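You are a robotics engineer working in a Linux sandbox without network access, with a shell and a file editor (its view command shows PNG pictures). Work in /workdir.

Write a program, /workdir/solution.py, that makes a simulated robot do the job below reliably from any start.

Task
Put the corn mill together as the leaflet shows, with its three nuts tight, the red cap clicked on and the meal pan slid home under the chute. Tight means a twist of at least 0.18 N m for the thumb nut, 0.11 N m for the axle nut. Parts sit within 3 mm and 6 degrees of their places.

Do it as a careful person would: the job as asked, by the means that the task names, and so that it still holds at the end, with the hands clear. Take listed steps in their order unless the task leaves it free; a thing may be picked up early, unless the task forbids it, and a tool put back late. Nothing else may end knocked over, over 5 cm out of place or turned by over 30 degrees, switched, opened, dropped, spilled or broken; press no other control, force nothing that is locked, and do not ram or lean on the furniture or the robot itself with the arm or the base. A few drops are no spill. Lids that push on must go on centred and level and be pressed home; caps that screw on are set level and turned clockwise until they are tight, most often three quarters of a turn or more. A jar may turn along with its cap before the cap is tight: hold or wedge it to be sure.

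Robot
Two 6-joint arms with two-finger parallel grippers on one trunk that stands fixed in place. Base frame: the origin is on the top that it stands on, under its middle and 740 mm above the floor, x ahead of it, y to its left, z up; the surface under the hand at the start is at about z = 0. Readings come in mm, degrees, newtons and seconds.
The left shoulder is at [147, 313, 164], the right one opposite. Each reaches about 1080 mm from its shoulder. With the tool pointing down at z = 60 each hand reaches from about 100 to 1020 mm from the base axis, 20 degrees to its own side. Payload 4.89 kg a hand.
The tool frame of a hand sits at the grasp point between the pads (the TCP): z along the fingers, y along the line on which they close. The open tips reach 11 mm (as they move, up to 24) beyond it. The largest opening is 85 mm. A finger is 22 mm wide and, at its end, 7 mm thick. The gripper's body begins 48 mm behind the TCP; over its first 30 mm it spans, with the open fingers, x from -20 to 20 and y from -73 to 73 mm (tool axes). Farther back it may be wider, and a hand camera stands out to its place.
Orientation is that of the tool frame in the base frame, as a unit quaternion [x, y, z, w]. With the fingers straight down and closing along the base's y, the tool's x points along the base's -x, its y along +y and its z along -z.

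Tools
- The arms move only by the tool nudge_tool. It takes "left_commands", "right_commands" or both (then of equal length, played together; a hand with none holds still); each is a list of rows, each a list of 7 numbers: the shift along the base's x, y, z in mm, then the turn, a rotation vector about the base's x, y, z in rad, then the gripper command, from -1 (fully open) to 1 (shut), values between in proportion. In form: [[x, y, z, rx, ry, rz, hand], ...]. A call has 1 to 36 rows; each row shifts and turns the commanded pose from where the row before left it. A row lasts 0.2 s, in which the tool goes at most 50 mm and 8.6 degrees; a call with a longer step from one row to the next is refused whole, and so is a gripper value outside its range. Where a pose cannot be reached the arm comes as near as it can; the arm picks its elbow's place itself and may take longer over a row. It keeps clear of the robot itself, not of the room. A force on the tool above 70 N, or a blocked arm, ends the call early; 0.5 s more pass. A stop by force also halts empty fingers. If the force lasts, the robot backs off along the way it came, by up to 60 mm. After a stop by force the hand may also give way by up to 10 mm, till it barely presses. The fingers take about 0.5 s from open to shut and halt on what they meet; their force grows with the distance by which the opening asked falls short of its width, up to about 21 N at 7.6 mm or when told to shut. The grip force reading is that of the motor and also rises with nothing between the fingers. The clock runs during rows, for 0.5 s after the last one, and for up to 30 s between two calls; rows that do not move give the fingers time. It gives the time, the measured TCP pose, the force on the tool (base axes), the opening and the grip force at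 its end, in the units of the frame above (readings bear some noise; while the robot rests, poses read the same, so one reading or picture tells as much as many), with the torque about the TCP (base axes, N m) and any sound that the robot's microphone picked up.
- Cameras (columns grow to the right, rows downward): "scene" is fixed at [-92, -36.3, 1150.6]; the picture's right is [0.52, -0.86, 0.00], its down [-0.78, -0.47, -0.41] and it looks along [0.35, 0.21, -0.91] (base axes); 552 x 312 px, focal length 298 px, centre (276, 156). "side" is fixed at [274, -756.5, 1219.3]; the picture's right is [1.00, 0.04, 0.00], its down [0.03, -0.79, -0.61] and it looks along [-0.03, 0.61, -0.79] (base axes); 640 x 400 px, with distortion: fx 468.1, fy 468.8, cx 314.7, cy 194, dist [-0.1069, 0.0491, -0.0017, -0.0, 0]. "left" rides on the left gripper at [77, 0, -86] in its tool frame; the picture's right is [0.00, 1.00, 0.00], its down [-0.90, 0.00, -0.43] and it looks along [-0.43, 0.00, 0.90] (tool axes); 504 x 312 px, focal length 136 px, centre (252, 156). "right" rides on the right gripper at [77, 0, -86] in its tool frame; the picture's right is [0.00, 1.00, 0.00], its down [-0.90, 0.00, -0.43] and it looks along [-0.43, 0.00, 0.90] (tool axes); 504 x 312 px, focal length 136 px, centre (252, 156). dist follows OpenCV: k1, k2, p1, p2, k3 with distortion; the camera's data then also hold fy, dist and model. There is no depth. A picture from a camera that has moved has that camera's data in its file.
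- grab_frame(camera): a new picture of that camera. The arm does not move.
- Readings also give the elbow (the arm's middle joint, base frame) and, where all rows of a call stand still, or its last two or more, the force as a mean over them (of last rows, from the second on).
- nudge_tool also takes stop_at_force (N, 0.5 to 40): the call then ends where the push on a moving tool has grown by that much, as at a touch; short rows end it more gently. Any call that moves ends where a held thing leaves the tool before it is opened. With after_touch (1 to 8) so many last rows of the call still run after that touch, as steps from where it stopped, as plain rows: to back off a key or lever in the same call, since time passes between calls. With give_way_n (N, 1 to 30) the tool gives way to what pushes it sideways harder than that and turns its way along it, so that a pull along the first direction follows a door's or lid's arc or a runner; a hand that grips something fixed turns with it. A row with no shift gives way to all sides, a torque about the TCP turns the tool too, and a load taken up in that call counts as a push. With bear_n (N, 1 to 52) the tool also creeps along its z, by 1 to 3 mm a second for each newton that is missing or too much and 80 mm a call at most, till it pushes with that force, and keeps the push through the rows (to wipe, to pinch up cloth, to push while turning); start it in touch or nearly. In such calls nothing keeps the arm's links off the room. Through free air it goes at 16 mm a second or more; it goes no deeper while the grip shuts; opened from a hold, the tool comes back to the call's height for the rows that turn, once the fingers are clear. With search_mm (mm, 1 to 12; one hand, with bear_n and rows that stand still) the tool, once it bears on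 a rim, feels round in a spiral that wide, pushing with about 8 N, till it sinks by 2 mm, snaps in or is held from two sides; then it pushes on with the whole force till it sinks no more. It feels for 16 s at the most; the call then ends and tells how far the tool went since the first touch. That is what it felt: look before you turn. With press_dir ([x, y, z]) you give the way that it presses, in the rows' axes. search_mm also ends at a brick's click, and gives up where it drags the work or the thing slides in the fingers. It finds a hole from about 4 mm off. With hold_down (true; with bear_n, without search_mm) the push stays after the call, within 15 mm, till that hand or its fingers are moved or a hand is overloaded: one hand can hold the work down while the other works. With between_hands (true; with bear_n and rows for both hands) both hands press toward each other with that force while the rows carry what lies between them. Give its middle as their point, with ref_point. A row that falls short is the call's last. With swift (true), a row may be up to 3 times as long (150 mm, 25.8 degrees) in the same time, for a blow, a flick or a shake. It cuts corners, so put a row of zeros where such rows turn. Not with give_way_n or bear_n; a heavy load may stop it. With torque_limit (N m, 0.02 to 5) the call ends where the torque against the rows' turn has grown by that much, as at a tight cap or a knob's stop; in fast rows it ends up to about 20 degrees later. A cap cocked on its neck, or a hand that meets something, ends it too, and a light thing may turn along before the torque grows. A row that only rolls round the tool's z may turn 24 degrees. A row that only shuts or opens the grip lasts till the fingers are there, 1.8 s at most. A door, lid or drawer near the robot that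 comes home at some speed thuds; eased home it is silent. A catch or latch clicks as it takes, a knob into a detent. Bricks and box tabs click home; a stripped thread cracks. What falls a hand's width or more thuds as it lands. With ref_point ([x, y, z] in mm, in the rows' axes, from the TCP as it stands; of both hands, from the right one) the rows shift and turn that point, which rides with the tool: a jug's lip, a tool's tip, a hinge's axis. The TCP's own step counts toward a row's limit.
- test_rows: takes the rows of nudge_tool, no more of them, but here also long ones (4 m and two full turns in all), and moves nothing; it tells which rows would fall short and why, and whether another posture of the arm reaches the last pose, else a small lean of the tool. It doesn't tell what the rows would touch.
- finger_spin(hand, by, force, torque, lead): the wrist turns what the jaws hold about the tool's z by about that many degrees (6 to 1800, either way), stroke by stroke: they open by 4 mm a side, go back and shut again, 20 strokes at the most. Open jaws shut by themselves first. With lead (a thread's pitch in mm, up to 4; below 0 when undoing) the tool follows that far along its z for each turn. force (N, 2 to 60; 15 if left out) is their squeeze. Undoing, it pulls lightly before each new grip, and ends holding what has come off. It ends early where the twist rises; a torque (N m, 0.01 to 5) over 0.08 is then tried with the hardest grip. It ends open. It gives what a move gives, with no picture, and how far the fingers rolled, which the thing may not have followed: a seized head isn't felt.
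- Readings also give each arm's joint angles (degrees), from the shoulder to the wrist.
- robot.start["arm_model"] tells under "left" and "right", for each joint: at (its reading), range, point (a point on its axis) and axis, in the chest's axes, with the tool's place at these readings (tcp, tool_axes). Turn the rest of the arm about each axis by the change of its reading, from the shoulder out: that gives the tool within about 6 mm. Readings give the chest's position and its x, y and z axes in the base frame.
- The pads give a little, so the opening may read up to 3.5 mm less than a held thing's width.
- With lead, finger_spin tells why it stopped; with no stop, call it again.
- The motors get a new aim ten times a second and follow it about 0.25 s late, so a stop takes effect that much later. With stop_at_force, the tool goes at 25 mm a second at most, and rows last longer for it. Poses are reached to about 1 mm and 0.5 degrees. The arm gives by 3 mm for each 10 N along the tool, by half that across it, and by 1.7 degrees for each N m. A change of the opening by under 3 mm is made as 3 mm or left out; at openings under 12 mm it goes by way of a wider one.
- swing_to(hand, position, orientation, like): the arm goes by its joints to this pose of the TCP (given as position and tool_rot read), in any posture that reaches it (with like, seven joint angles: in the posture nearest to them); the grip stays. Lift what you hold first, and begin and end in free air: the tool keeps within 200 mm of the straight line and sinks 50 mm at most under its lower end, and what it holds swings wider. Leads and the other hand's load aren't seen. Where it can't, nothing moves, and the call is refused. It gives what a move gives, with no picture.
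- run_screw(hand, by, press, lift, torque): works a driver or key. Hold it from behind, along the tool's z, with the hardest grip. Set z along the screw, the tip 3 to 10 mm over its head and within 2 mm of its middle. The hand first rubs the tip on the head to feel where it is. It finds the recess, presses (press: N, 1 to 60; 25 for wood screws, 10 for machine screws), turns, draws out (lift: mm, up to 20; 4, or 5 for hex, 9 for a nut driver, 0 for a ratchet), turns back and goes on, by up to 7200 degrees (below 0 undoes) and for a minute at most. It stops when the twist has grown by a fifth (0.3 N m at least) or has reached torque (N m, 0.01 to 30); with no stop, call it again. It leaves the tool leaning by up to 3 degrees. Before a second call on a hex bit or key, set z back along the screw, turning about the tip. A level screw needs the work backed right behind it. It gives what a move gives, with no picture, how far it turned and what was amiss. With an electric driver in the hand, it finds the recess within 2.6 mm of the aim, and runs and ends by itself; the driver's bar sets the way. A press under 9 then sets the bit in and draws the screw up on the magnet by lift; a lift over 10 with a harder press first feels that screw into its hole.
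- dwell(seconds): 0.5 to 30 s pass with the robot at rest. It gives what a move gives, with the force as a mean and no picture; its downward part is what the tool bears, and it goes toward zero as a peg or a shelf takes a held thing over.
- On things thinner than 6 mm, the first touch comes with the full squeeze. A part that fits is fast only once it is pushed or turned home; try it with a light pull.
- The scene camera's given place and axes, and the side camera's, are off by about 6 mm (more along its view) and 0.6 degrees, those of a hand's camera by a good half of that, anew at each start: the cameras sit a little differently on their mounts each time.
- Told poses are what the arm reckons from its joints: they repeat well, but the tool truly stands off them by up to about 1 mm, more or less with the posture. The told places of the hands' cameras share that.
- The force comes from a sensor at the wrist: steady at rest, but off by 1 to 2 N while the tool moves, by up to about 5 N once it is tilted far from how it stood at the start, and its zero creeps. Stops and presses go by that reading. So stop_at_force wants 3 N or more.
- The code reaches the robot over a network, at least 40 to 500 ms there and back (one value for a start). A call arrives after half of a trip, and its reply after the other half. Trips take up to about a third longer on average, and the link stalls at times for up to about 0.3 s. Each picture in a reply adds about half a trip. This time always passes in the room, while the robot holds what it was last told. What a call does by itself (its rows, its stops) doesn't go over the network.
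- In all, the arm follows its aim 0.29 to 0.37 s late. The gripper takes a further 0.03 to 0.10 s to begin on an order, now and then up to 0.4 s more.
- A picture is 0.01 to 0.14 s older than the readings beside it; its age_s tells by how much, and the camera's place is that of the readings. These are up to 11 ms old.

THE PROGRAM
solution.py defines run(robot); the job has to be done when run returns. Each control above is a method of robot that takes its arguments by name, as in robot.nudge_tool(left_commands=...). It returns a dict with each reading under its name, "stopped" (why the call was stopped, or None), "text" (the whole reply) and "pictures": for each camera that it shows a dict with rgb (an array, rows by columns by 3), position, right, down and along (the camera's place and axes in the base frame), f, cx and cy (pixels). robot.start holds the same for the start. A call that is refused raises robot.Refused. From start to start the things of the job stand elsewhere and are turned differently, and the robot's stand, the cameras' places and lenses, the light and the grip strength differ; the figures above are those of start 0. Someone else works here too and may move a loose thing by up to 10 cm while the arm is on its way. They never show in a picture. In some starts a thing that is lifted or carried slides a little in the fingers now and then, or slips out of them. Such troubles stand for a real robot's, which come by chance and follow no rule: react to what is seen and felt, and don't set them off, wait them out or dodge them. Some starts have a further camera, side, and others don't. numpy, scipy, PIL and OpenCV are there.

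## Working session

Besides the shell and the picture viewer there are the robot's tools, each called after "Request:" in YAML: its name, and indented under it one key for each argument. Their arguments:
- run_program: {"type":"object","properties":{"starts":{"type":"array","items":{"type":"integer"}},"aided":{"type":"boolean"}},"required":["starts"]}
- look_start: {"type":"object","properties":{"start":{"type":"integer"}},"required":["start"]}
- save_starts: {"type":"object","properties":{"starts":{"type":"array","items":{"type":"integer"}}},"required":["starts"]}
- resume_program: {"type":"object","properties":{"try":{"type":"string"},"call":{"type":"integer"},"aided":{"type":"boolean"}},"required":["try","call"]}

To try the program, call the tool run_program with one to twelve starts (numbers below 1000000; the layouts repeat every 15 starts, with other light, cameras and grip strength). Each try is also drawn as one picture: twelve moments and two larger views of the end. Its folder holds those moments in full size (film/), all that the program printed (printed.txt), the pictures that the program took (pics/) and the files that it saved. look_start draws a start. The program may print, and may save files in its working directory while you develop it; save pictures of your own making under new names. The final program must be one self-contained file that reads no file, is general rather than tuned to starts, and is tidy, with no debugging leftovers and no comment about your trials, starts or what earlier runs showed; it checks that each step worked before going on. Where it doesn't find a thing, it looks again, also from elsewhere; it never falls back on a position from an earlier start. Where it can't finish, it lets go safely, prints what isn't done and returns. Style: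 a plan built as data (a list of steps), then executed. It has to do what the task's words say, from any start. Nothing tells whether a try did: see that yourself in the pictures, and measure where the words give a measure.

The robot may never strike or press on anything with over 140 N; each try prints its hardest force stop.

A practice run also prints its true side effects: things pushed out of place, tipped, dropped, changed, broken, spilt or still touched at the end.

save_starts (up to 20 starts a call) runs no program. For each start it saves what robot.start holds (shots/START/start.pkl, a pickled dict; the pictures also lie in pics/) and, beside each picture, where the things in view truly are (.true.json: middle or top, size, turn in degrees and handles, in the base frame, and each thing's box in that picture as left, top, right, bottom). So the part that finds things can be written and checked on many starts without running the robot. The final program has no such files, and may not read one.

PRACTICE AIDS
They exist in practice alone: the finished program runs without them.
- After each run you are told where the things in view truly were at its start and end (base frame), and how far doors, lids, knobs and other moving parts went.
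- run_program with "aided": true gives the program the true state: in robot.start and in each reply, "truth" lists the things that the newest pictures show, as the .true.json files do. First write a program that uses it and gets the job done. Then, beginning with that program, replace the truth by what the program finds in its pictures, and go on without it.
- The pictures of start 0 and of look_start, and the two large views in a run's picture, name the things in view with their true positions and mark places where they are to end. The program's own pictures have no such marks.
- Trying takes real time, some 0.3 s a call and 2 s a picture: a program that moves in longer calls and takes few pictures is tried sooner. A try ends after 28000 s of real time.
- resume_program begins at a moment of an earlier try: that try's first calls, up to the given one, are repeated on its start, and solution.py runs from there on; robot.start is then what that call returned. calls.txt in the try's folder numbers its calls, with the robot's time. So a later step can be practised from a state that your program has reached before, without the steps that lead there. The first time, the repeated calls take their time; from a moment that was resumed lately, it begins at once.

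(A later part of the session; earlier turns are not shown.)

Request:
run_program:
  starts: [180,181,186,63,64,65,74]
  aided: true

```text
start 180: the program ran to its end; ended at 1575 s after 772 calls; force stops 0; side effects: none; picture: runs/045_start180/film.png
truly, at the start (base frame, mm): thrust ring middle [404.0, 208.0, 4.0], turned 159.0 degrees; square drive sleeve middle [405.0, 29.0, 50.0], turned -20.0 degrees; cone burr middle [42.0, 580.0, 12.0], turned -32.0 degrees; feed worm middle [92.0, 226.0, 19.0], turned -26.0 degrees; burr ring middle [253.0, 459.0, 6.0], turned -106.0 degrees; corn hopper middle [494.0, -139.0, 28.0], turned -166.0 degrees; stud spacer middle [99.0, 91.0, 4.0], turned -108.0 degrees; stud spacer middle [183.0, 0.0, 4.0], turned 69.0 degrees; spacing collar middle [191.0, 292.0, 8.0], turned -46.0 degrees; mill crank middle [442.0, 479.0, 29.0], turned 18.0 degrees; crank grip middle [78.0, -215.0, 20.0], turned -32.0 degrees; meal pan middle [280.0, -275.0, 16.0], turned 132.0 degrees; thumb nut middle [264.0, 299.0, 8.0], turned -78.0 degrees; thumb nut middle [169.0, -255.0, 8.0], turned -39.0 degrees; grip cap middle [270.0, 2.0, 7.0], turned 57.0 degrees; axle nut middle [367.0, 115.0, 10.0], turned 155.0 degrees
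truly, at the end (base frame, mm): thrust ring middle [260.0, 130.0, 67.0], turned 172.0 degrees; square drive sleeve middle [259.0, 130.0, 121.0], turned 1.0 degrees; cone burr middle [259.0, 130.0, 86.0], turned 3.0 degrees; feed worm middle [259.0, 130.0, 117.0], turned 1.0 degrees; burr ring middle [261.0, 129.0, 86.0], turned -90.0 degrees; corn hopper middle [260.0, 129.0, 120.0], turned -90.0 degrees; stud spacer middle [260.0, 218.0, 101.0], turned -125.0 degrees; stud spacer middle [260.0, 41.0, 101.0], turned 84.0 degrees; spacing collar middle [259.0, 130.0, 144.0], turned -90.0 degrees; mill crank middle [276.0, 130.0, 181.0], turned 0.0 degrees; crank grip middle [359.0, 130.0, 182.0], turned 13.0 degrees; meal pan middle [188.0, 129.0, 26.0], turned 90.0 degrees; thumb nut middle [260.0, 42.0, 112.0], turned -20.0 degrees; thumb nut middle [260.0, 218.0, 112.0], turned -142.0 degrees; grip cap middle [359.0, 129.0, 209.0], turned 160.0 degrees; axle nut middle [260.0, 130.0, 183.0], turned 123.0 degrees

start 181: the program ran to its end; ended at 1248 s after 592 calls; force stops 0; side effects: none; picture: runs/045_start181/film.png
truly, at the start (base frame, mm): thrust ring middle [348.0, -9.0, 4.0], turned 116.0 degrees; square drive sleeve middle [460.0, -26.0, 50.0], turned 17.0 degrees; cone burr middle [593.0, 155.0, 12.0], turned 94.0 degrees; feed worm middle [159.0, 337.0, 19.0], turned -38.0 degrees; burr ring middle [303.0, 145.0, 6.0], turned 103.0 degrees; corn hopper middle [331.0, -397.0, 28.0], turned -95.0 degrees; stud spacer middle [444.0, -382.0, 4.0], turned 139.0 degrees; stud spacer middle [434.0, -286.0, 4.0], turned 150.0 degrees; spacing collar middle [94.0, -14.0, 8.0], turned -170.0 degrees; mill crank middle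 [522.0, 163.0, 29.0], turned -88.0 degrees; crank grip middle [381.0, -249.0, 20.0], turned 77.0 degrees; meal pan middle [183.0, -311.0, 16.0], turned -82.0 degrees; thumb nut middle [130.0, -224.0, 8.0], turned 133.0 degrees; thumb nut middle [108.0, -109.0, 8.0], turned 125.0 degrees; grip cap middle [251.0, -224.0, 7.0], turned -15.0 degrees; axle nut middle [442.0, -168.0, 10.0], turned 111.0 degrees
truly, at the end (base frame, mm): thrust ring middle [310.0, -120.0, 67.0], turned 64.0 degrees; square drive sleeve middle [310.0, -120.0, 121.0], turned 0.0 degrees; cone burr middle [310.0, -120.0, 86.0], turned -1.0 degrees; feed worm middle [310.0, -119.0, 117.0], turned -91.0 degrees; burr ring middle [310.0, -121.0, 86.0], turned 90.0 degrees; corn hopper middle [311.0, -121.0, 120.0], turned 90.0 degrees; stud spacer middle [310.0, -207.0, 101.0], turned -175.0 degrees; stud spacer middle [310.0, -32.0, 101.0], turned 135.0 degrees; spacing collar middle [310.0, -120.0, 144.0], turned 180.0 degrees; mill crank middle [327.0, -120.0, 181.0], turned 0.0 degrees; crank grip middle [410.0, -120.0, 182.0], turned 76.0 degrees; meal pan middle [237.0, -121.0, 26.0], turned 91.0 degrees; thumb nut middle [310.0, -208.0, 112.0], turned 115.0 degrees; thumb nut middle [310.0, -32.0, 112.0], turned 32.0 degrees; grip cap middle [410.0, -120.0, 209.0], turned 1.0 degrees; axle nut middle [310.0, -120.0, 183.0], turned 80.0 degrees

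start 186: the program ran to its end; ended at 1119 s after 604 calls; force stops 0; side effects: none; picture: runs/045_start186/film.png
truly, at the start (base frame, mm): thrust ring middle [415.0, 114.0, 4.0], turned -153.0 degrees; square drive sleeve middle [437.0, 223.0, 50.0], turned -107.0 degrees; cone burr middle [89.0, 181.0, 12.0], turned 97.0 degrees; feed worm middle [149.0, 290.0, 19.0], turned -174.0 degrees; burr ring middle [325.0, 327.0, 6.0], turned -86.0 degrees; corn hopper middle [387.0, -380.0, 28.0], turned 92.0 degrees; stud spacer middle [29.0, -176.0, 4.0], turned -3.0 degrees; stud spacer middle [466.0, -39.0, 4.0], turned 138.0 degrees; spacing collar middle [469.0, 136.0, 8.0], turned -106.0 degrees; mill crank middle [535.0, 330.0, 29.0], turned 60.0 degrees; crank grip middle [280.0, -261.0, 20.0], turned 42.0 degrees; meal pan middle [177.0, -498.0, 16.0], turned 49.0 degrees; thumb nut middle [60.0, -299.0, 8.0], turned -138.0 degrees; thumb nut middle [372.0, -199.0, 8.0], turned -67.0 degrees; grip cap middle [470.0, -157.0, 7.0], turned 164.0 degrees; axle nut middle [260.0, -139.0, 10.0], turned 82.0 degrees
truly, at the end (base frame, mm): thrust ring middle [310.0, -20.0, 67.0], turned 100.0 degrees; square drive sleeve middle [310.0, -20.0, 121.0], turned -178.0 degrees; cone burr middle [310.0, -20.0, 86.0], turned 93.0 degrees; feed worm middle [309.0, -20.0, 117.0], turned -178.0 degrees; burr ring middle [309.0, -19.0, 86.0], turned 90.0 degrees; corn hopper middle [310.0, -21.0, 120.0], turned -90.0 degrees; stud spacer middle [310.0, -108.0, 101.0], turned 27.0 degrees; spacing collar middle [310.0, -20.0, 144.0], turned -178.0 degrees; mill crank middle [327.0, -20.0, 181.0], turned 1.0 degrees; crank grip middle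 [409.0, -19.0, 182.0], turned 75.0 degrees; meal pan middle [237.0, -19.0, 26.0], turned -90.0 degrees; thumb nut middle [310.0, -108.0, 112.0], turned -107.0 degrees; thumb nut middle [310.0, 68.0, 112.0], turned -139.0 degrees; grip cap middle [410.0, -19.0, 209.0], turned 161.0 degrees; axle nut middle [310.0, -20.0, 183.0], turned 95.0 degrees; cactus middle [660.0, 800.0, 81.0], turned -50.0 degrees

start 63: the program ran to its end; ended at 619 s after 240 calls; force stops 1, the hardest at 70 N; side effects: none; picture: runs/045_start63/film.png
truly, at the start (base frame, mm): thrust ring middle [239.0, 228.0, 4.0], turned -117.0 degrees; square drive sleeve middle [538.0, 159.0, 50.0], turned 65.0 degrees; cone burr middle [127.0, -49.0, 12.0], turned 47.0 degrees; feed worm middle [498.0, 87.0, 19.0], turned 140.0 degrees; burr ring middle [320.0, 94.0, 6.0], turned 22.0 degrees; corn hopper middle [461.0, -480.0, 28.0], turned -15.0 degrees; stud spacer middle [500.0, -158.0, 4.0], turned -71.0 degrees; stud spacer middle [349.0, -238.0, 4.0], turned -167.0 degrees; spacing collar middle [145.0, 214.0, 8.0], turned -160.0 degrees; mill crank middle [397.0, 339.0, 29.0], turned -168.0 degrees; crank grip middle [142.0, -276.0, 20.0], turned 40.0 degrees; meal pan middle [227.0, -521.0, 16.0], turned -111.0 degrees; thumb nut middle [455.0, -264.0, 8.0], turned 172.0 degrees; thumb nut middle [443.0, -120.0, 8.0], turned 85.0 degrees; grip cap middle [322.0, -434.0, 7.0], turned 25.0 degrees; axle nut middle [281.0, -293.0, 10.0], turned 108.0 degrees
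truly, at the end (base frame, mm): thrust ring middle [239.0, 228.0, 4.0], turned -117.0 degrees; square drive sleeve middle [538.0, 159.0, 50.0], turned 65.0 degrees; cone burr middle [127.0, -49.0, 12.0], turned 47.0 degrees; feed worm middle [498.0, 87.0, 19.0], turned 140.0 degrees; burr ring middle [320.0, 94.0, 6.0], turned 22.0 degrees; corn hopper middle [461.0, -480.0, 28.0], turned -15.0 degrees; stud spacer middle [517.0, -80.0, 4.0], turned 99.0 degrees; stud spacer middle [349.0, -238.0, 4.0], turned -167.0 degrees; spacing collar middle [145.0, 214.0, 8.0], turned -160.0 degrees; mill crank middle [397.0, 339.0, 29.0], turned -168.0 degrees; crank grip middle [142.0, -276.0, 20.0], turned 40.0 degrees; meal pan middle [227.0, -521.0, 16.0], turned -111.0 degrees; thumb nut middle [455.0, -264.0, 8.0], turned 172.0 degrees; thumb nut middle [442.0, -120.0, 8.0], turned 85.0 degrees; grip cap middle [322.0, -434.0, 7.0], turned 25.0 degrees; axle nut middle [448.0, -360.0, 10.0], turned -139.0 degrees

start 64: the program ran to its end; ended at 465 s after 190 calls; force stops 0; side effects: none; picture: runs/045_start64/film.png
truly, at the start (base frame, mm): thrust ring middle [480.0, 17.0, 4.0], turned -143.0 degrees; square drive sleeve middle [381.0, 364.0, 50.0], turned 155.0 degrees; cone burr middle [96.0, 250.0, 12.0], turned 165.0 degrees; feed worm middle [381.0, 208.0, 19.0], turned -122.0 degrees; burr ring middle [172.0, 547.0, 6.0], turned -174.0 degrees; corn hopper middle [442.0, -308.0, 28.0], turned -109.0 degrees; stud spacer middle [280.0, 233.0, 4.0], turned -26.0 degrees; stud spacer middle [415.0, -89.0, 4.0], turned 42.0 degrees; spacing collar middle [326.0, 305.0, 8.0], turned -73.0 degrees; mill crank middle [502.0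, 408.0, 29.0], turned 38.0 degrees; crank grip middle [252.0, -121.0, 20.0], turned 177.0 degrees; meal pan middle [331.0, -90.0, 16.0], turned -133.0 degrees; thumb nut middle [453.0, 253.0, 8.0], turned -52.0 degrees; thumb nut middle [145.0, -338.0, 8.0], turned 39.0 degrees; grip cap middle [460.0, -47.0, 7.0], turned -19.0 degrees; axle nut middle [421.0, 22.0, 10.0], turned 108.0 degrees
truly, at the end (base frame, mm): thrust ring middle [498.0, 83.0, 4.0], turned -137.0 degrees; square drive sleeve middle [381.0, 364.0, 50.0], turned 155.0 degrees; cone burr middle [96.0, 250.0, 12.0], turned 165.0 degrees; feed worm middle [381.0, 208.0, 19.0], turned -122.0 degrees; burr ring middle [172.0, 547.0, 6.0], turned -174.0 degrees; corn hopper middle [442.0, -308.0, 28.0], turned -109.0 degrees; stud spacer middle [280.0, 233.0, 4.0], turned -26.0 degrees; stud spacer middle [415.0, -89.0, 4.0], turned 42.0 degrees; spacing collar middle [248.0, 320.0, 8.0], turned -128.0 degrees; mill crank middle [502.0, 408.0, 29.0], turned 38.0 degrees; crank grip middle [252.0, -121.0, 20.0], turned 177.0 degrees; meal pan middle [331.0, -90.0, 16.0], turned -133.0 degrees; thumb nut middle [453.0, 253.0, 8.0], turned -52.0 degrees; thumb nut middle [145.0, -338.0, 8.0], turned 39.0 degrees; grip cap middle [460.0, -47.0, 7.0], turned -19.0 degrees; axle nut middle [212.0, -239.0, 10.0], turned -85.0 degrees

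start 65: the program ran to its end; ended at 705 s after 302 calls; force stops 0; side effects: none; picture: runs/045_start65/film.png
truly, at the start (base frame, mm): thrust ring middle [443.0, 100.0, 4.0], turned 95.0 degrees; square drive sleeve middle [106.0, 49.0, 50.0], turned -101.0 degrees; cone burr middle [378.0, 135.0, 12.0], turned 24.0 degrees; feed worm middle [531.0, 235.0, 19.0], turned -11.0 degrees; burr ring middle [362.0, 240.0, 6.0], turned -1.0 degrees; corn hopper middle [428.0, -421.0, 28.0], turned -110.0 degrees; stud spacer middle [222.0, -159.0, 4.0], turned -109.0 degrees; stud spacer middle [506.0, -97.0, 4.0], turned 112.0 degrees; spacing collar middle [163.0, 328.0, 8.0], turned -37.0 degrees; mill crank middle [298.0, 409.0, 29.0], turned 156.0 degrees; crank grip middle [284.0, -167.0, 20.0], turned -38.0 degrees; meal pan middle [262.0, -402.0, 16.0], turned -34.0 degrees; thumb nut middle [148.0, 116.0, 8.0], turned 117.0 degrees; thumb nut middle [82.0, -157.0, 8.0], turned -60.0 degrees; grip cap middle [330.0, -213.0, 7.0], turned 161.0 degrees; axle nut middle [121.0, -8.0, 10.0], turned -30.0 degrees
truly, at the end (base frame, mm): thrust ring middle [477.0, -139.0, 4.0], turned -90.0 degrees; square drive sleeve middle [106.0, 49.0, 50.0], turned -101.0 degrees; cone burr middle [378.0, 135.0, 12.0], turned 24.0 degrees; feed worm middle [450.0, 242.0, 19.0], turned 0.0 degrees; burr ring middle [450.0, 20.0, 6.0], turned -90.0 degrees; corn hopper middle [428.0, -421.0, 28.0], turned -110.0 degrees; stud spacer middle [221.0, 33.0, 16.0], turned -110.0 degrees; stud spacer middle [506.0, -97.0, 4.0], turned 112.0 degrees; spacing collar middle [188.0, 240.0, 8.0], turned -77.0 degrees; mill crank middle [298.0, 409.0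, 29.0], turned 156.0 degrees; crank grip middle [284.0, -167.0, 20.0], turned -38.0 degrees; meal pan middle [262.0, -402.0, 16.0], turned -34.0 degrees; thumb nut middle [148.0, 116.0, 8.0], turned 117.0 degrees; thumb nut middle [82.0, -157.0, 8.0], turned -60.0 degrees; grip cap middle [330.0, -213.0, 7.0], turned 161.0 degrees; axle nut middle [121.0, -8.0, 10.0], turned -30.0 degrees

start 74: the program ran to its end; ended at 287 s after 127 calls; force stops 0; side effects: none; picture: runs/045_start74/film.png
truly, at the start (base frame, mm): thrust ring middle [144.0, -22.0, 4.0], turned 157.0 degrees; square drive sleeve middle [445.0, 110.0, 50.0], turned 84.0 degrees; cone burr middle [444.0, 17.0, 12.0], turned 25.0 degrees; feed worm middle [449.0, 203.0, 19.0], turned -36.0 degrees; burr ring middle [253.0, 133.0, 6.0], turned 3.0 degrees; corn hopper middle [482.0, -406.0, 28.0], turned 17.0 degrees; stud spacer middle [134.0, -104.0, 4.0], turned 95.0 degrees; stud spacer middle [242.0, -206.0, 4.0], turned 164.0 degrees; spacing collar middle [106.0, 172.0, 8.0], turned 72.0 degrees; mill crank middle [491.0, 301.0, 29.0], turned 172.0 degrees; crank grip middle [277.0, -338.0, 20.0], turned -119.0 degrees; meal pan middle [302.0, -534.0, 16.0], turned -153.0 degrees; thumb nut middle [392.0, -230.0, 8.0], turned 7.0 degrees; thumb nut middle [428.0, -134.0, 8.0], turned 136.0 degrees; grip cap middle [192.0, -336.0, 7.0], turned -129.0 degrees; axle nut middle [155.0, -149.0, 10.0], turned -176.0 degrees
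truly, at the end (base frame, mm): thrust ring middle [147.0, 61.0, 4.0], turned 161.0 degrees; square drive sleeve middle [445.0, 110.0, 50.0], turned 84.0 degrees; cone burr middle [444.0, 17.0, 12.0], turned 25.0 degrees; feed worm middle [449.0, 203.0, 19.0], turned -36.0 degrees; burr ring middle [253.0, 133.0, 6.0], turned 3.0 degrees; corn hopper middle [482.0, -406.0, 28.0], turned 17.0 degrees; stud spacer middle [105.0, -84.0, 4.0], turned 64.0 degrees; stud spacer middle [242.0, -206.0, 4.0], turned 164.0 degrees; spacing collar middle [106.0, 172.0, 8.0], turned 72.0 degrees; mill crank middle [491.0, 301.0, 29.0], turned 172.0 degrees; crank grip middle [277.0, -338.0, 20.0], turned -119.0 degrees; meal pan middle [302.0, -534.0, 16.0], turned -153.0 degrees; thumb nut middle [392.0, -230.0, 8.0], turned 7.0 degrees; thumb nut middle [428.0, -134.0, 8.0], turned 136.0 degrees; grip cap middle [192.0, -336.0, 7.0], turned -129.0 degrees; axle nut middle [451.0, -300.0, 10.0], turned -45.0 degrees
```

```bash
cd /workdir; for s in 180 181 186; do echo "== $s"; grep -E "!!|STOPPED|come_down|CRASH|thud" runs/045_start$s/log.txt | cut -c1-200; done; for s in 63 64 65 74; do echo "== $s"; grep -vE "measured|prepared" runs/045_start$s/log.txt | cut -c1-170; done
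```

```text
== 180
[276]   STOPPED stopped in row 6 (left hand): the held thing left the tool; the commanded pose is now the measured one [349.8 339.3 149.7] [ -10.8  -26.9  139.6  112.8   90.2 -130.2] [-0.4  0.1  0.3]
[276] !! cone burr: the cone burr did not come up with the hand
[353]   STOPPED stopped in row 6 (right hand): the held thing left the tool; the commanded pose is now the measured one [ 91.5 225.2 143.4] [ 75.3  24.5  90.4 115.   90.2  -4.9] [-0.1 -0.3 -0.2]
[353] !! feed worm: the feed worm did not come up with the hand
[589]     SOUND heard: thud ['heard']
[591]   STOPPED stopped in row 5 (right hand): the held thing left the tool; the commanded pose is now the measured one [260.5 216.6 168.8] [ 60.8  26.   84.  109.8  89.7 -59.1] [0. 0. 0.]
[591] !! thumb nut: the right arm did not arrive: stopped in row 5 (right hand): the held thing left the tool; the commanded pose is now the measured one
[906]     SOUND heard: thud ['heard']
[912]   STOPPED stopped in row 26 (left hand): the held thing left the tool; the commanded pose is now the measured one [389.8 231.3 150.4] [ -20.8  -16.   139.7  103.7   48.7 -118.1] [0.9 0.4 0.3]
[912] !! thumb nut: the left arm did not arrive: stopped in row 26 (left hand): the held thing left the tool; the commanded pose is now the measured one
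[979]     SOUND heard: thud ['heard']
[984]   STOPPED stopped in row 20 (left hand): the held thing left the tool; the commanded pose is now the measured one [392.3 237.3 148.2] [-21.7 -15.8 139.8 104.1  49.  -76.9] [1.3 0.5 0.1]
[984] !! thumb nut: the left arm did not arrive: stopped in row 20 (left hand): the held thing left the tool; the commanded pose is now the measured one
[1042]   STOPPED stopped in row 6 (left hand): the held thing left the tool; the commanded pose is now the measured one [362.8 215.6 149.3] [  12.4  -14.6  132.7  118.3   89.9 -167.4] [ 1.4  0.5 -0.8]
[1042] !! thumb nut: the thumb nut did not come up with the hand
[1549]   STOPPED it fell short [359.4 131.4 237.6] [ 25.  -11.7 116.6 105.1  89.7 -79.9] [ 2.7  0.  -0.5]
== 181
[215] !! thrust ring: the thrust ring was not gripped
[1219]   STOPPED it fell short [ 408.9 -120.4  237.1] [ 45.1  19.9  82.6 103.   90.  120.4] [ 0.4 -0.5  0.1]
== 186
[803]     SOUND heard: thud ['heard']
[806]   STOPPED stopped in row 9 (left hand): the held thing left the tool; the commanded pose is now the measured one [389.8  35.3 220.2] [ 34.1   2.4 106.4 108.8  90.1 -54.8] [ 0.5  0.5 -0.4]
[806] !! spacing collar: the left arm did not arrive: stopped in row 9 (left hand): the held thing left the tool; the commanded pose is now the measured one
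== 63
[260] PICK upturned stud spacer [ 501. -157.] right lean 45 worth 13.1 park 45 call 78
[267] EXP FAILED stud spacer the upturned stud spacer was not gripped
[281] PICK upturned axle nut [ 281. -291.] right lean 45 worth 14.0 park 45 call 88
[291]   lifted w 33.1 held [-11.52   0.    26.51] no truth
[307] LAY axle nut True
[318] PICK fallen axle nut [ 370. -320.] right lean 32 worth 13.4 park 45 call 104
[328]   lifted w 34.1 held [ 2.85  0.   31.45] no truth
[345] LAY2 True
[345] LAID axle nut [ 270. -320.    0.] []
[408] PICK axle nut [ 272. -320.] left lean 0 worth 11.6 park 10 call 141
[413] !! axle nut: the axle nut stands on its head
[431] PICK upturned axle nut [ 271. -321.] right lean 45 worth 13.1 park 10 call 150
[441]   lifted w 33.6 held [-10.86   0.    25.77] no truth
[466] PICK fallen axle nut [ 410. -360.] right lean 0 worth 14.5 park 10 call 166
[471] !! axle nut: the fallen axle nut is not between the fingers
[486] PICK fallen axle nut [ 411. -359.] right lean 0 worth 14.3 park 10 call 174
[497]   lifted w 32.9 held [-1.54  0.   24.97] no truth
[520] PICK fallen axle nut [ 370. -320.] right lean 45 worth 13.8 park 10 call 190
[530]   lifted w 34.1 held [-6.53  0.   29.63] no truth
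[552] PICK axle nut [ 450. -360.] right lean 0 worth 14.1 park 10 call 206
[562]   lifted w 33.1 held [ 0.03  0.   29.27] true-est [-0.1  0.4  0.3] yaw 0.0 tilt 0/0.2
[562] HELD axle nut [ 449. -360.  121.] [([449.0, -360.0, 131.0], -139.0, 0)]
[574] DONE axle nut (array([ 137.7, -240.2,    0. ]), -139.0, 0) call 219
[579] PICK thumb nut [ 443. -119.] right lean 0 worth 14.3 park 10 call 222
[588]   lifted w 28.1 held [-1.35  0.   28.75] true-est [0.6 0.5 0.8] yaw 0.0 tilt 1/0.0
[593] EXP FAILED thumb nut the thumb nut did not reach the table
[611] !! Not done: meal pan, thrust ring, square drive sleeve, cone burr, feed worm, burr ring, corn hopper, stud spacer, stud spacer, thumb nut, thumb nut, spacing colla
[618] END
== 64
[140] PICK upturned thrust ring [480.  18.] right lean 45 worth 8.5 park 45 call 49
[146] EXP FAILED thrust ring the upturned thrust ring was not gripped
[165] PICK upturned spacing collar [326. 306.] left lean 45 worth 12.8 park 10 call 60
[175]   lifted w 31.7 held [-10.34   0.    24.86] no truth
[190] LAY spacing collar True
[190] LAID spacing collar [190. 240.   0.] [([189.0, 240.0, 16.0], 120.0, 90)]
[258] PICK fallen spacing collar [188. 241.] left lean 45 worth 13.1 park 10 call 98
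[267]   lifted w 31.7 held [-5.93  0.   31.01] no truth
[295] PICK spacing collar [250. 320.] right lean 0 worth 11.6 park 10 call 115
[305]   lifted w 32.0 held [-1.43  0.   28.9 ] true-est [-0.4  0.4  0.6] yaw -15.8 tilt 0/0.0
[305] HELD spacing collar [249. 319. 122.] [([249.0, 320.0, 129.0], -128.0, 0)]
[316] DONE spacing collar (array([-61.4, 241.1,   0. ]), -128.0, 0) call 128
[328] PICK upturned axle nut [420.  23.] right lean 45 worth 13.6 park 10 call 131
[338]   lifted w 33.3 held [-11.31   0.    26.18] no truth
[352] LAY axle nut True
[352] LAID axle nut [ 170. -160.    0.] [([167.0, -160.0, 17.0], 0.0, 90)]
[389] PICK fallen axle nut [ 166. -161.] right lean 45 worth 13.7 park 10 call 158
[399]   lifted w 33.9 held [-5.7   0.   28.55] no truth
[430] PICK axle nut [ 210. -240.] left lean 0 worth 11.1 park 160 call 175
[440]   lifted w 33.9 held [ 0.42  0.   29.46] true-est [-0.9  0.3 -0.7] yaw 0.0 tilt 0/0.1
[440] HELD axle nut [ 211. -237.  120.] [([212.0, -238.0, 131.0], -85.0, 0)]
[451] DONE axle nut (array([ -97.4, -317.9,    0. ]), -85.0, 0) call 188
[451] !! Not done: meal pan, thrust ring, square drive sleeve, cone burr, feed worm, burr ring, corn hopper, stud spacer, stud spacer, thumb nut, thumb nut, spacing colla
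[464] END
== 65
[132] PICK upturned spacing collar [163. 327.] left lean 45 worth 13.5 park 45 call 52
[140]   lifted w 32.0 held [-9.25  0.   28.64] no truth
[154] LAY spacing collar True
[154] LAID spacing collar [230. 160.   0.] [([234.0, 158.0, 16.0], 150.0, 90)]
[183] PICK fallen spacing collar [234. 157.] left lean 45 worth 13.8 park 45 call 79
[191]   lifted w 31.7 held [-5.56  0.   31.97] no truth
[222] PICK spacing collar [190. 240.] right lean 0 worth 11.0 park 160 call 96
[229]   lifted w 31.2 held [-0.63  0.   27.88] true-est [ 0.7  0.4 -0.6] yaw 0.2 tilt 180/0.0
[229] HELD spacing collar [189. 241. 121.] [([188.0, 240.0, 130.0], -77.0, 180)]
[238] DONE spacing collar (array([-121.5,  260.5,    0. ]), -77.0, 180) call 109
[249] PICK upturned thrust ring [443.  99.] right lean 45 worth 13.9 park 160 call 112
[256]   lifted w 27.2 held [-10.49   0.    27.4 ] no truth
[269] LAY thrust ring True
[269] LAID thrust ring [ 470. -180.    0.] [([472.0, -180.0, 13.0], -1.0, 90)]
[297] PICK fallen thrust ring [ 471. -180.] right lean 45 worth 14.0 park 160 call 139
[303] !! thrust ring: the fallen thrust ring was not gripped
[333] PICK thrust ring [ 475. -141.] right lean 0 worth 13.1 park 160 call 159
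[340]   lifted w 26.4 held [-1.74  0.   25.64] true-est [ 1.2 -0.7  0.2] yaw 0.0 tilt 180/0.0
[340] HELD thrust ring [ 476. -141.  125.] [([475.0, -140.0, 129.0], -90.0, 180)]
[349] DONE thrust ring (array([ 167.5, -118.5,    0. ]), -90.0, 180) call 172
[354] PICK stud spacer [ 221. -160.] right lean 0 worth 14.0 park 160 call 175
[360]   lifted w 19.5 held [-0.17  0.   25.63] true-est [-0.1 -0.5  0.5] yaw 0.0 tilt 0/0.0
[371] ON PLATE
[529] SURVEY [('corn hopper', array([ 428., -421.]), np.float64(0.79)), ('burr ring', array([363., 240.]), np.float64(0.73)), ('crank grip', array([ 284., -167.]), np.flo
[569] PICK burr ring [363. 240.] right lean 0 worth 13.2 park 10 call 240
[576]   lifted w 28.0 held [-63.01   0.    23.99] true-est [-0.8 -0.3  1.4] yaw 0.4 tilt 0/0.5
[599] PICK fallen stud spacer [408. 214.] right lean 45 worth 12.4 park 10 call 257
[599] !! stud spacer: the fallen stud spacer has been moved
[614] PICK burr ring [470.  60.] right lean 0 worth 14.4 park 10 call 261
[621]   lifted w 28.0 held [-62.29   0.    26.07] true-est [ 0.7 -0.2  0.5] yaw -0.6 tilt 0/0.4
[644] PICK fallen stud spacer [458. 171.] left lean 45 worth 12.8 park 10 call 278
[644] !! stud spacer: the fallen stud spacer has been moved
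[658] PICK feed worm [533. 234.] left lean 0 worth 14.4 park 10 call 282
[665]   lifted w 34.7 held [-0.26  0.   45.26] true-est [ 1.9  0.2 -0.1] yaw 0.3 tilt 0/0.0
[688] PICK fallen stud spacer [540. 209.] right lean 45 worth 8.3 park 10 call 299
[688] !! stud spacer: the fallen stud spacer has been moved
[688] EXP FAILED stud spacer the stud spacer cannot be reached
[688] !! Not done: meal pan, thrust ring, square drive sleeve, cone burr, feed worm, burr ring, corn hopper, stud spacer, stud spacer, thumb nut, thumb nut, spacing colla
[705] END
== 74
[140] PICK upturned axle nut [ 156. -149.] right lean 45 worth 13.7 park 45 call 51
[149]   lifted w 34.0 held [-10.23   0.    26.02] no truth
[164] LAY axle nut True
[164] LAID axle nut [ 370. -320.    0.] [([365.0, -320.0, 16.0], -180.0, 90)]
[193] PICK fallen axle nut [ 365. -321.] right lean 45 worth 14.0 park 45 call 77
[203]   lifted w 33.3 held [-7.47  0.   30.1 ] no truth
[225] PICK axle nut [ 450. -300.] right lean 0 worth 14.2 park 45 call 93
[235]   lifted w 32.6 held [ 1.48  0.   29.66] true-est [-1.4  0.3 -1. ] yaw 0.0 tilt 0/0.0
[235] HELD axle nut [ 451. -298.  121.] [([451.0, -299.0, 132.0], -45.0, 0)]
[246] DONE axle nut (array([ 141. , -230.3,    0. ]), -45.0, 0) call 106
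[255] PICK upturned stud spacer [ 133. -104.] right lean 45 worth 14.0 park 45 call 109
[261] EXP FAILED stud spacer the upturned stud spacer was not gripped
[271] PICK thrust ring [144. -22.] right lean 0 worth 12.7 park 45 call 119
[277] EXP FAILED thrust ring the thrust ring was not gripped
[281] !! Not done: meal pan, thrust ring, square drive sleeve, cone burr, feed worm, burr ring, corn hopper, stud spacer, stud spacer, thumb nut, thumb nut, spacing colla
[287] END
```

```bash
cd /workdir && ls src && wc -l src/* && grep -n "on_rim\|least_match\|search_mill" src/* | head -50
```

```text
10_geometry.py
20_parts.py
30_arm.py
32_grasp.py
35_vision.py
40_robot.py
50_cell.py
60_carry.py
70_fit.py
80_plan.py
   123 src/10_geometry.py
   234 src/20_parts.py
   249 src/30_arm.py
   132 src/32_grasp.py
   364 src/35_vision.py
    91 src/40_robot.py
   307 src/50_cell.py
   273 src/60_carry.py
   292 src/70_fit.py
    85 src/80_plan.py
  2150 total
src/20_parts.py:191:def on_rim(kind, period, grip_at, tint, drop=0.0):
src/20_parts.py:225:FALLEN_AXLE_NUT = on_rim(AXLE_NUT, 360, 2, DARK)
src/20_parts.py:228:          on_rim(SPACER, 180, 1, DARK, 6), on_rim(THRUST_RING, 180, 4, YELLOW, 3), on_rim(COLLAR, 180, 4, PALE)]
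src/50_cell.py:71:    def least_match(self, thing):
src/50_cell.py:244:    def search_mill(self, side, kind):
src/50_cell.py:286:                    self.search_mill(list(SIDES)[surveys % 2], kind)
src/50_cell.py:297:            if seen.match <= self.least_match(thing):
src/60_carry.py:53:    if seen.match < cell.least_match(thing) or gap(seen.pose, thing.pose) > FINGER_ROOM / 2:
```

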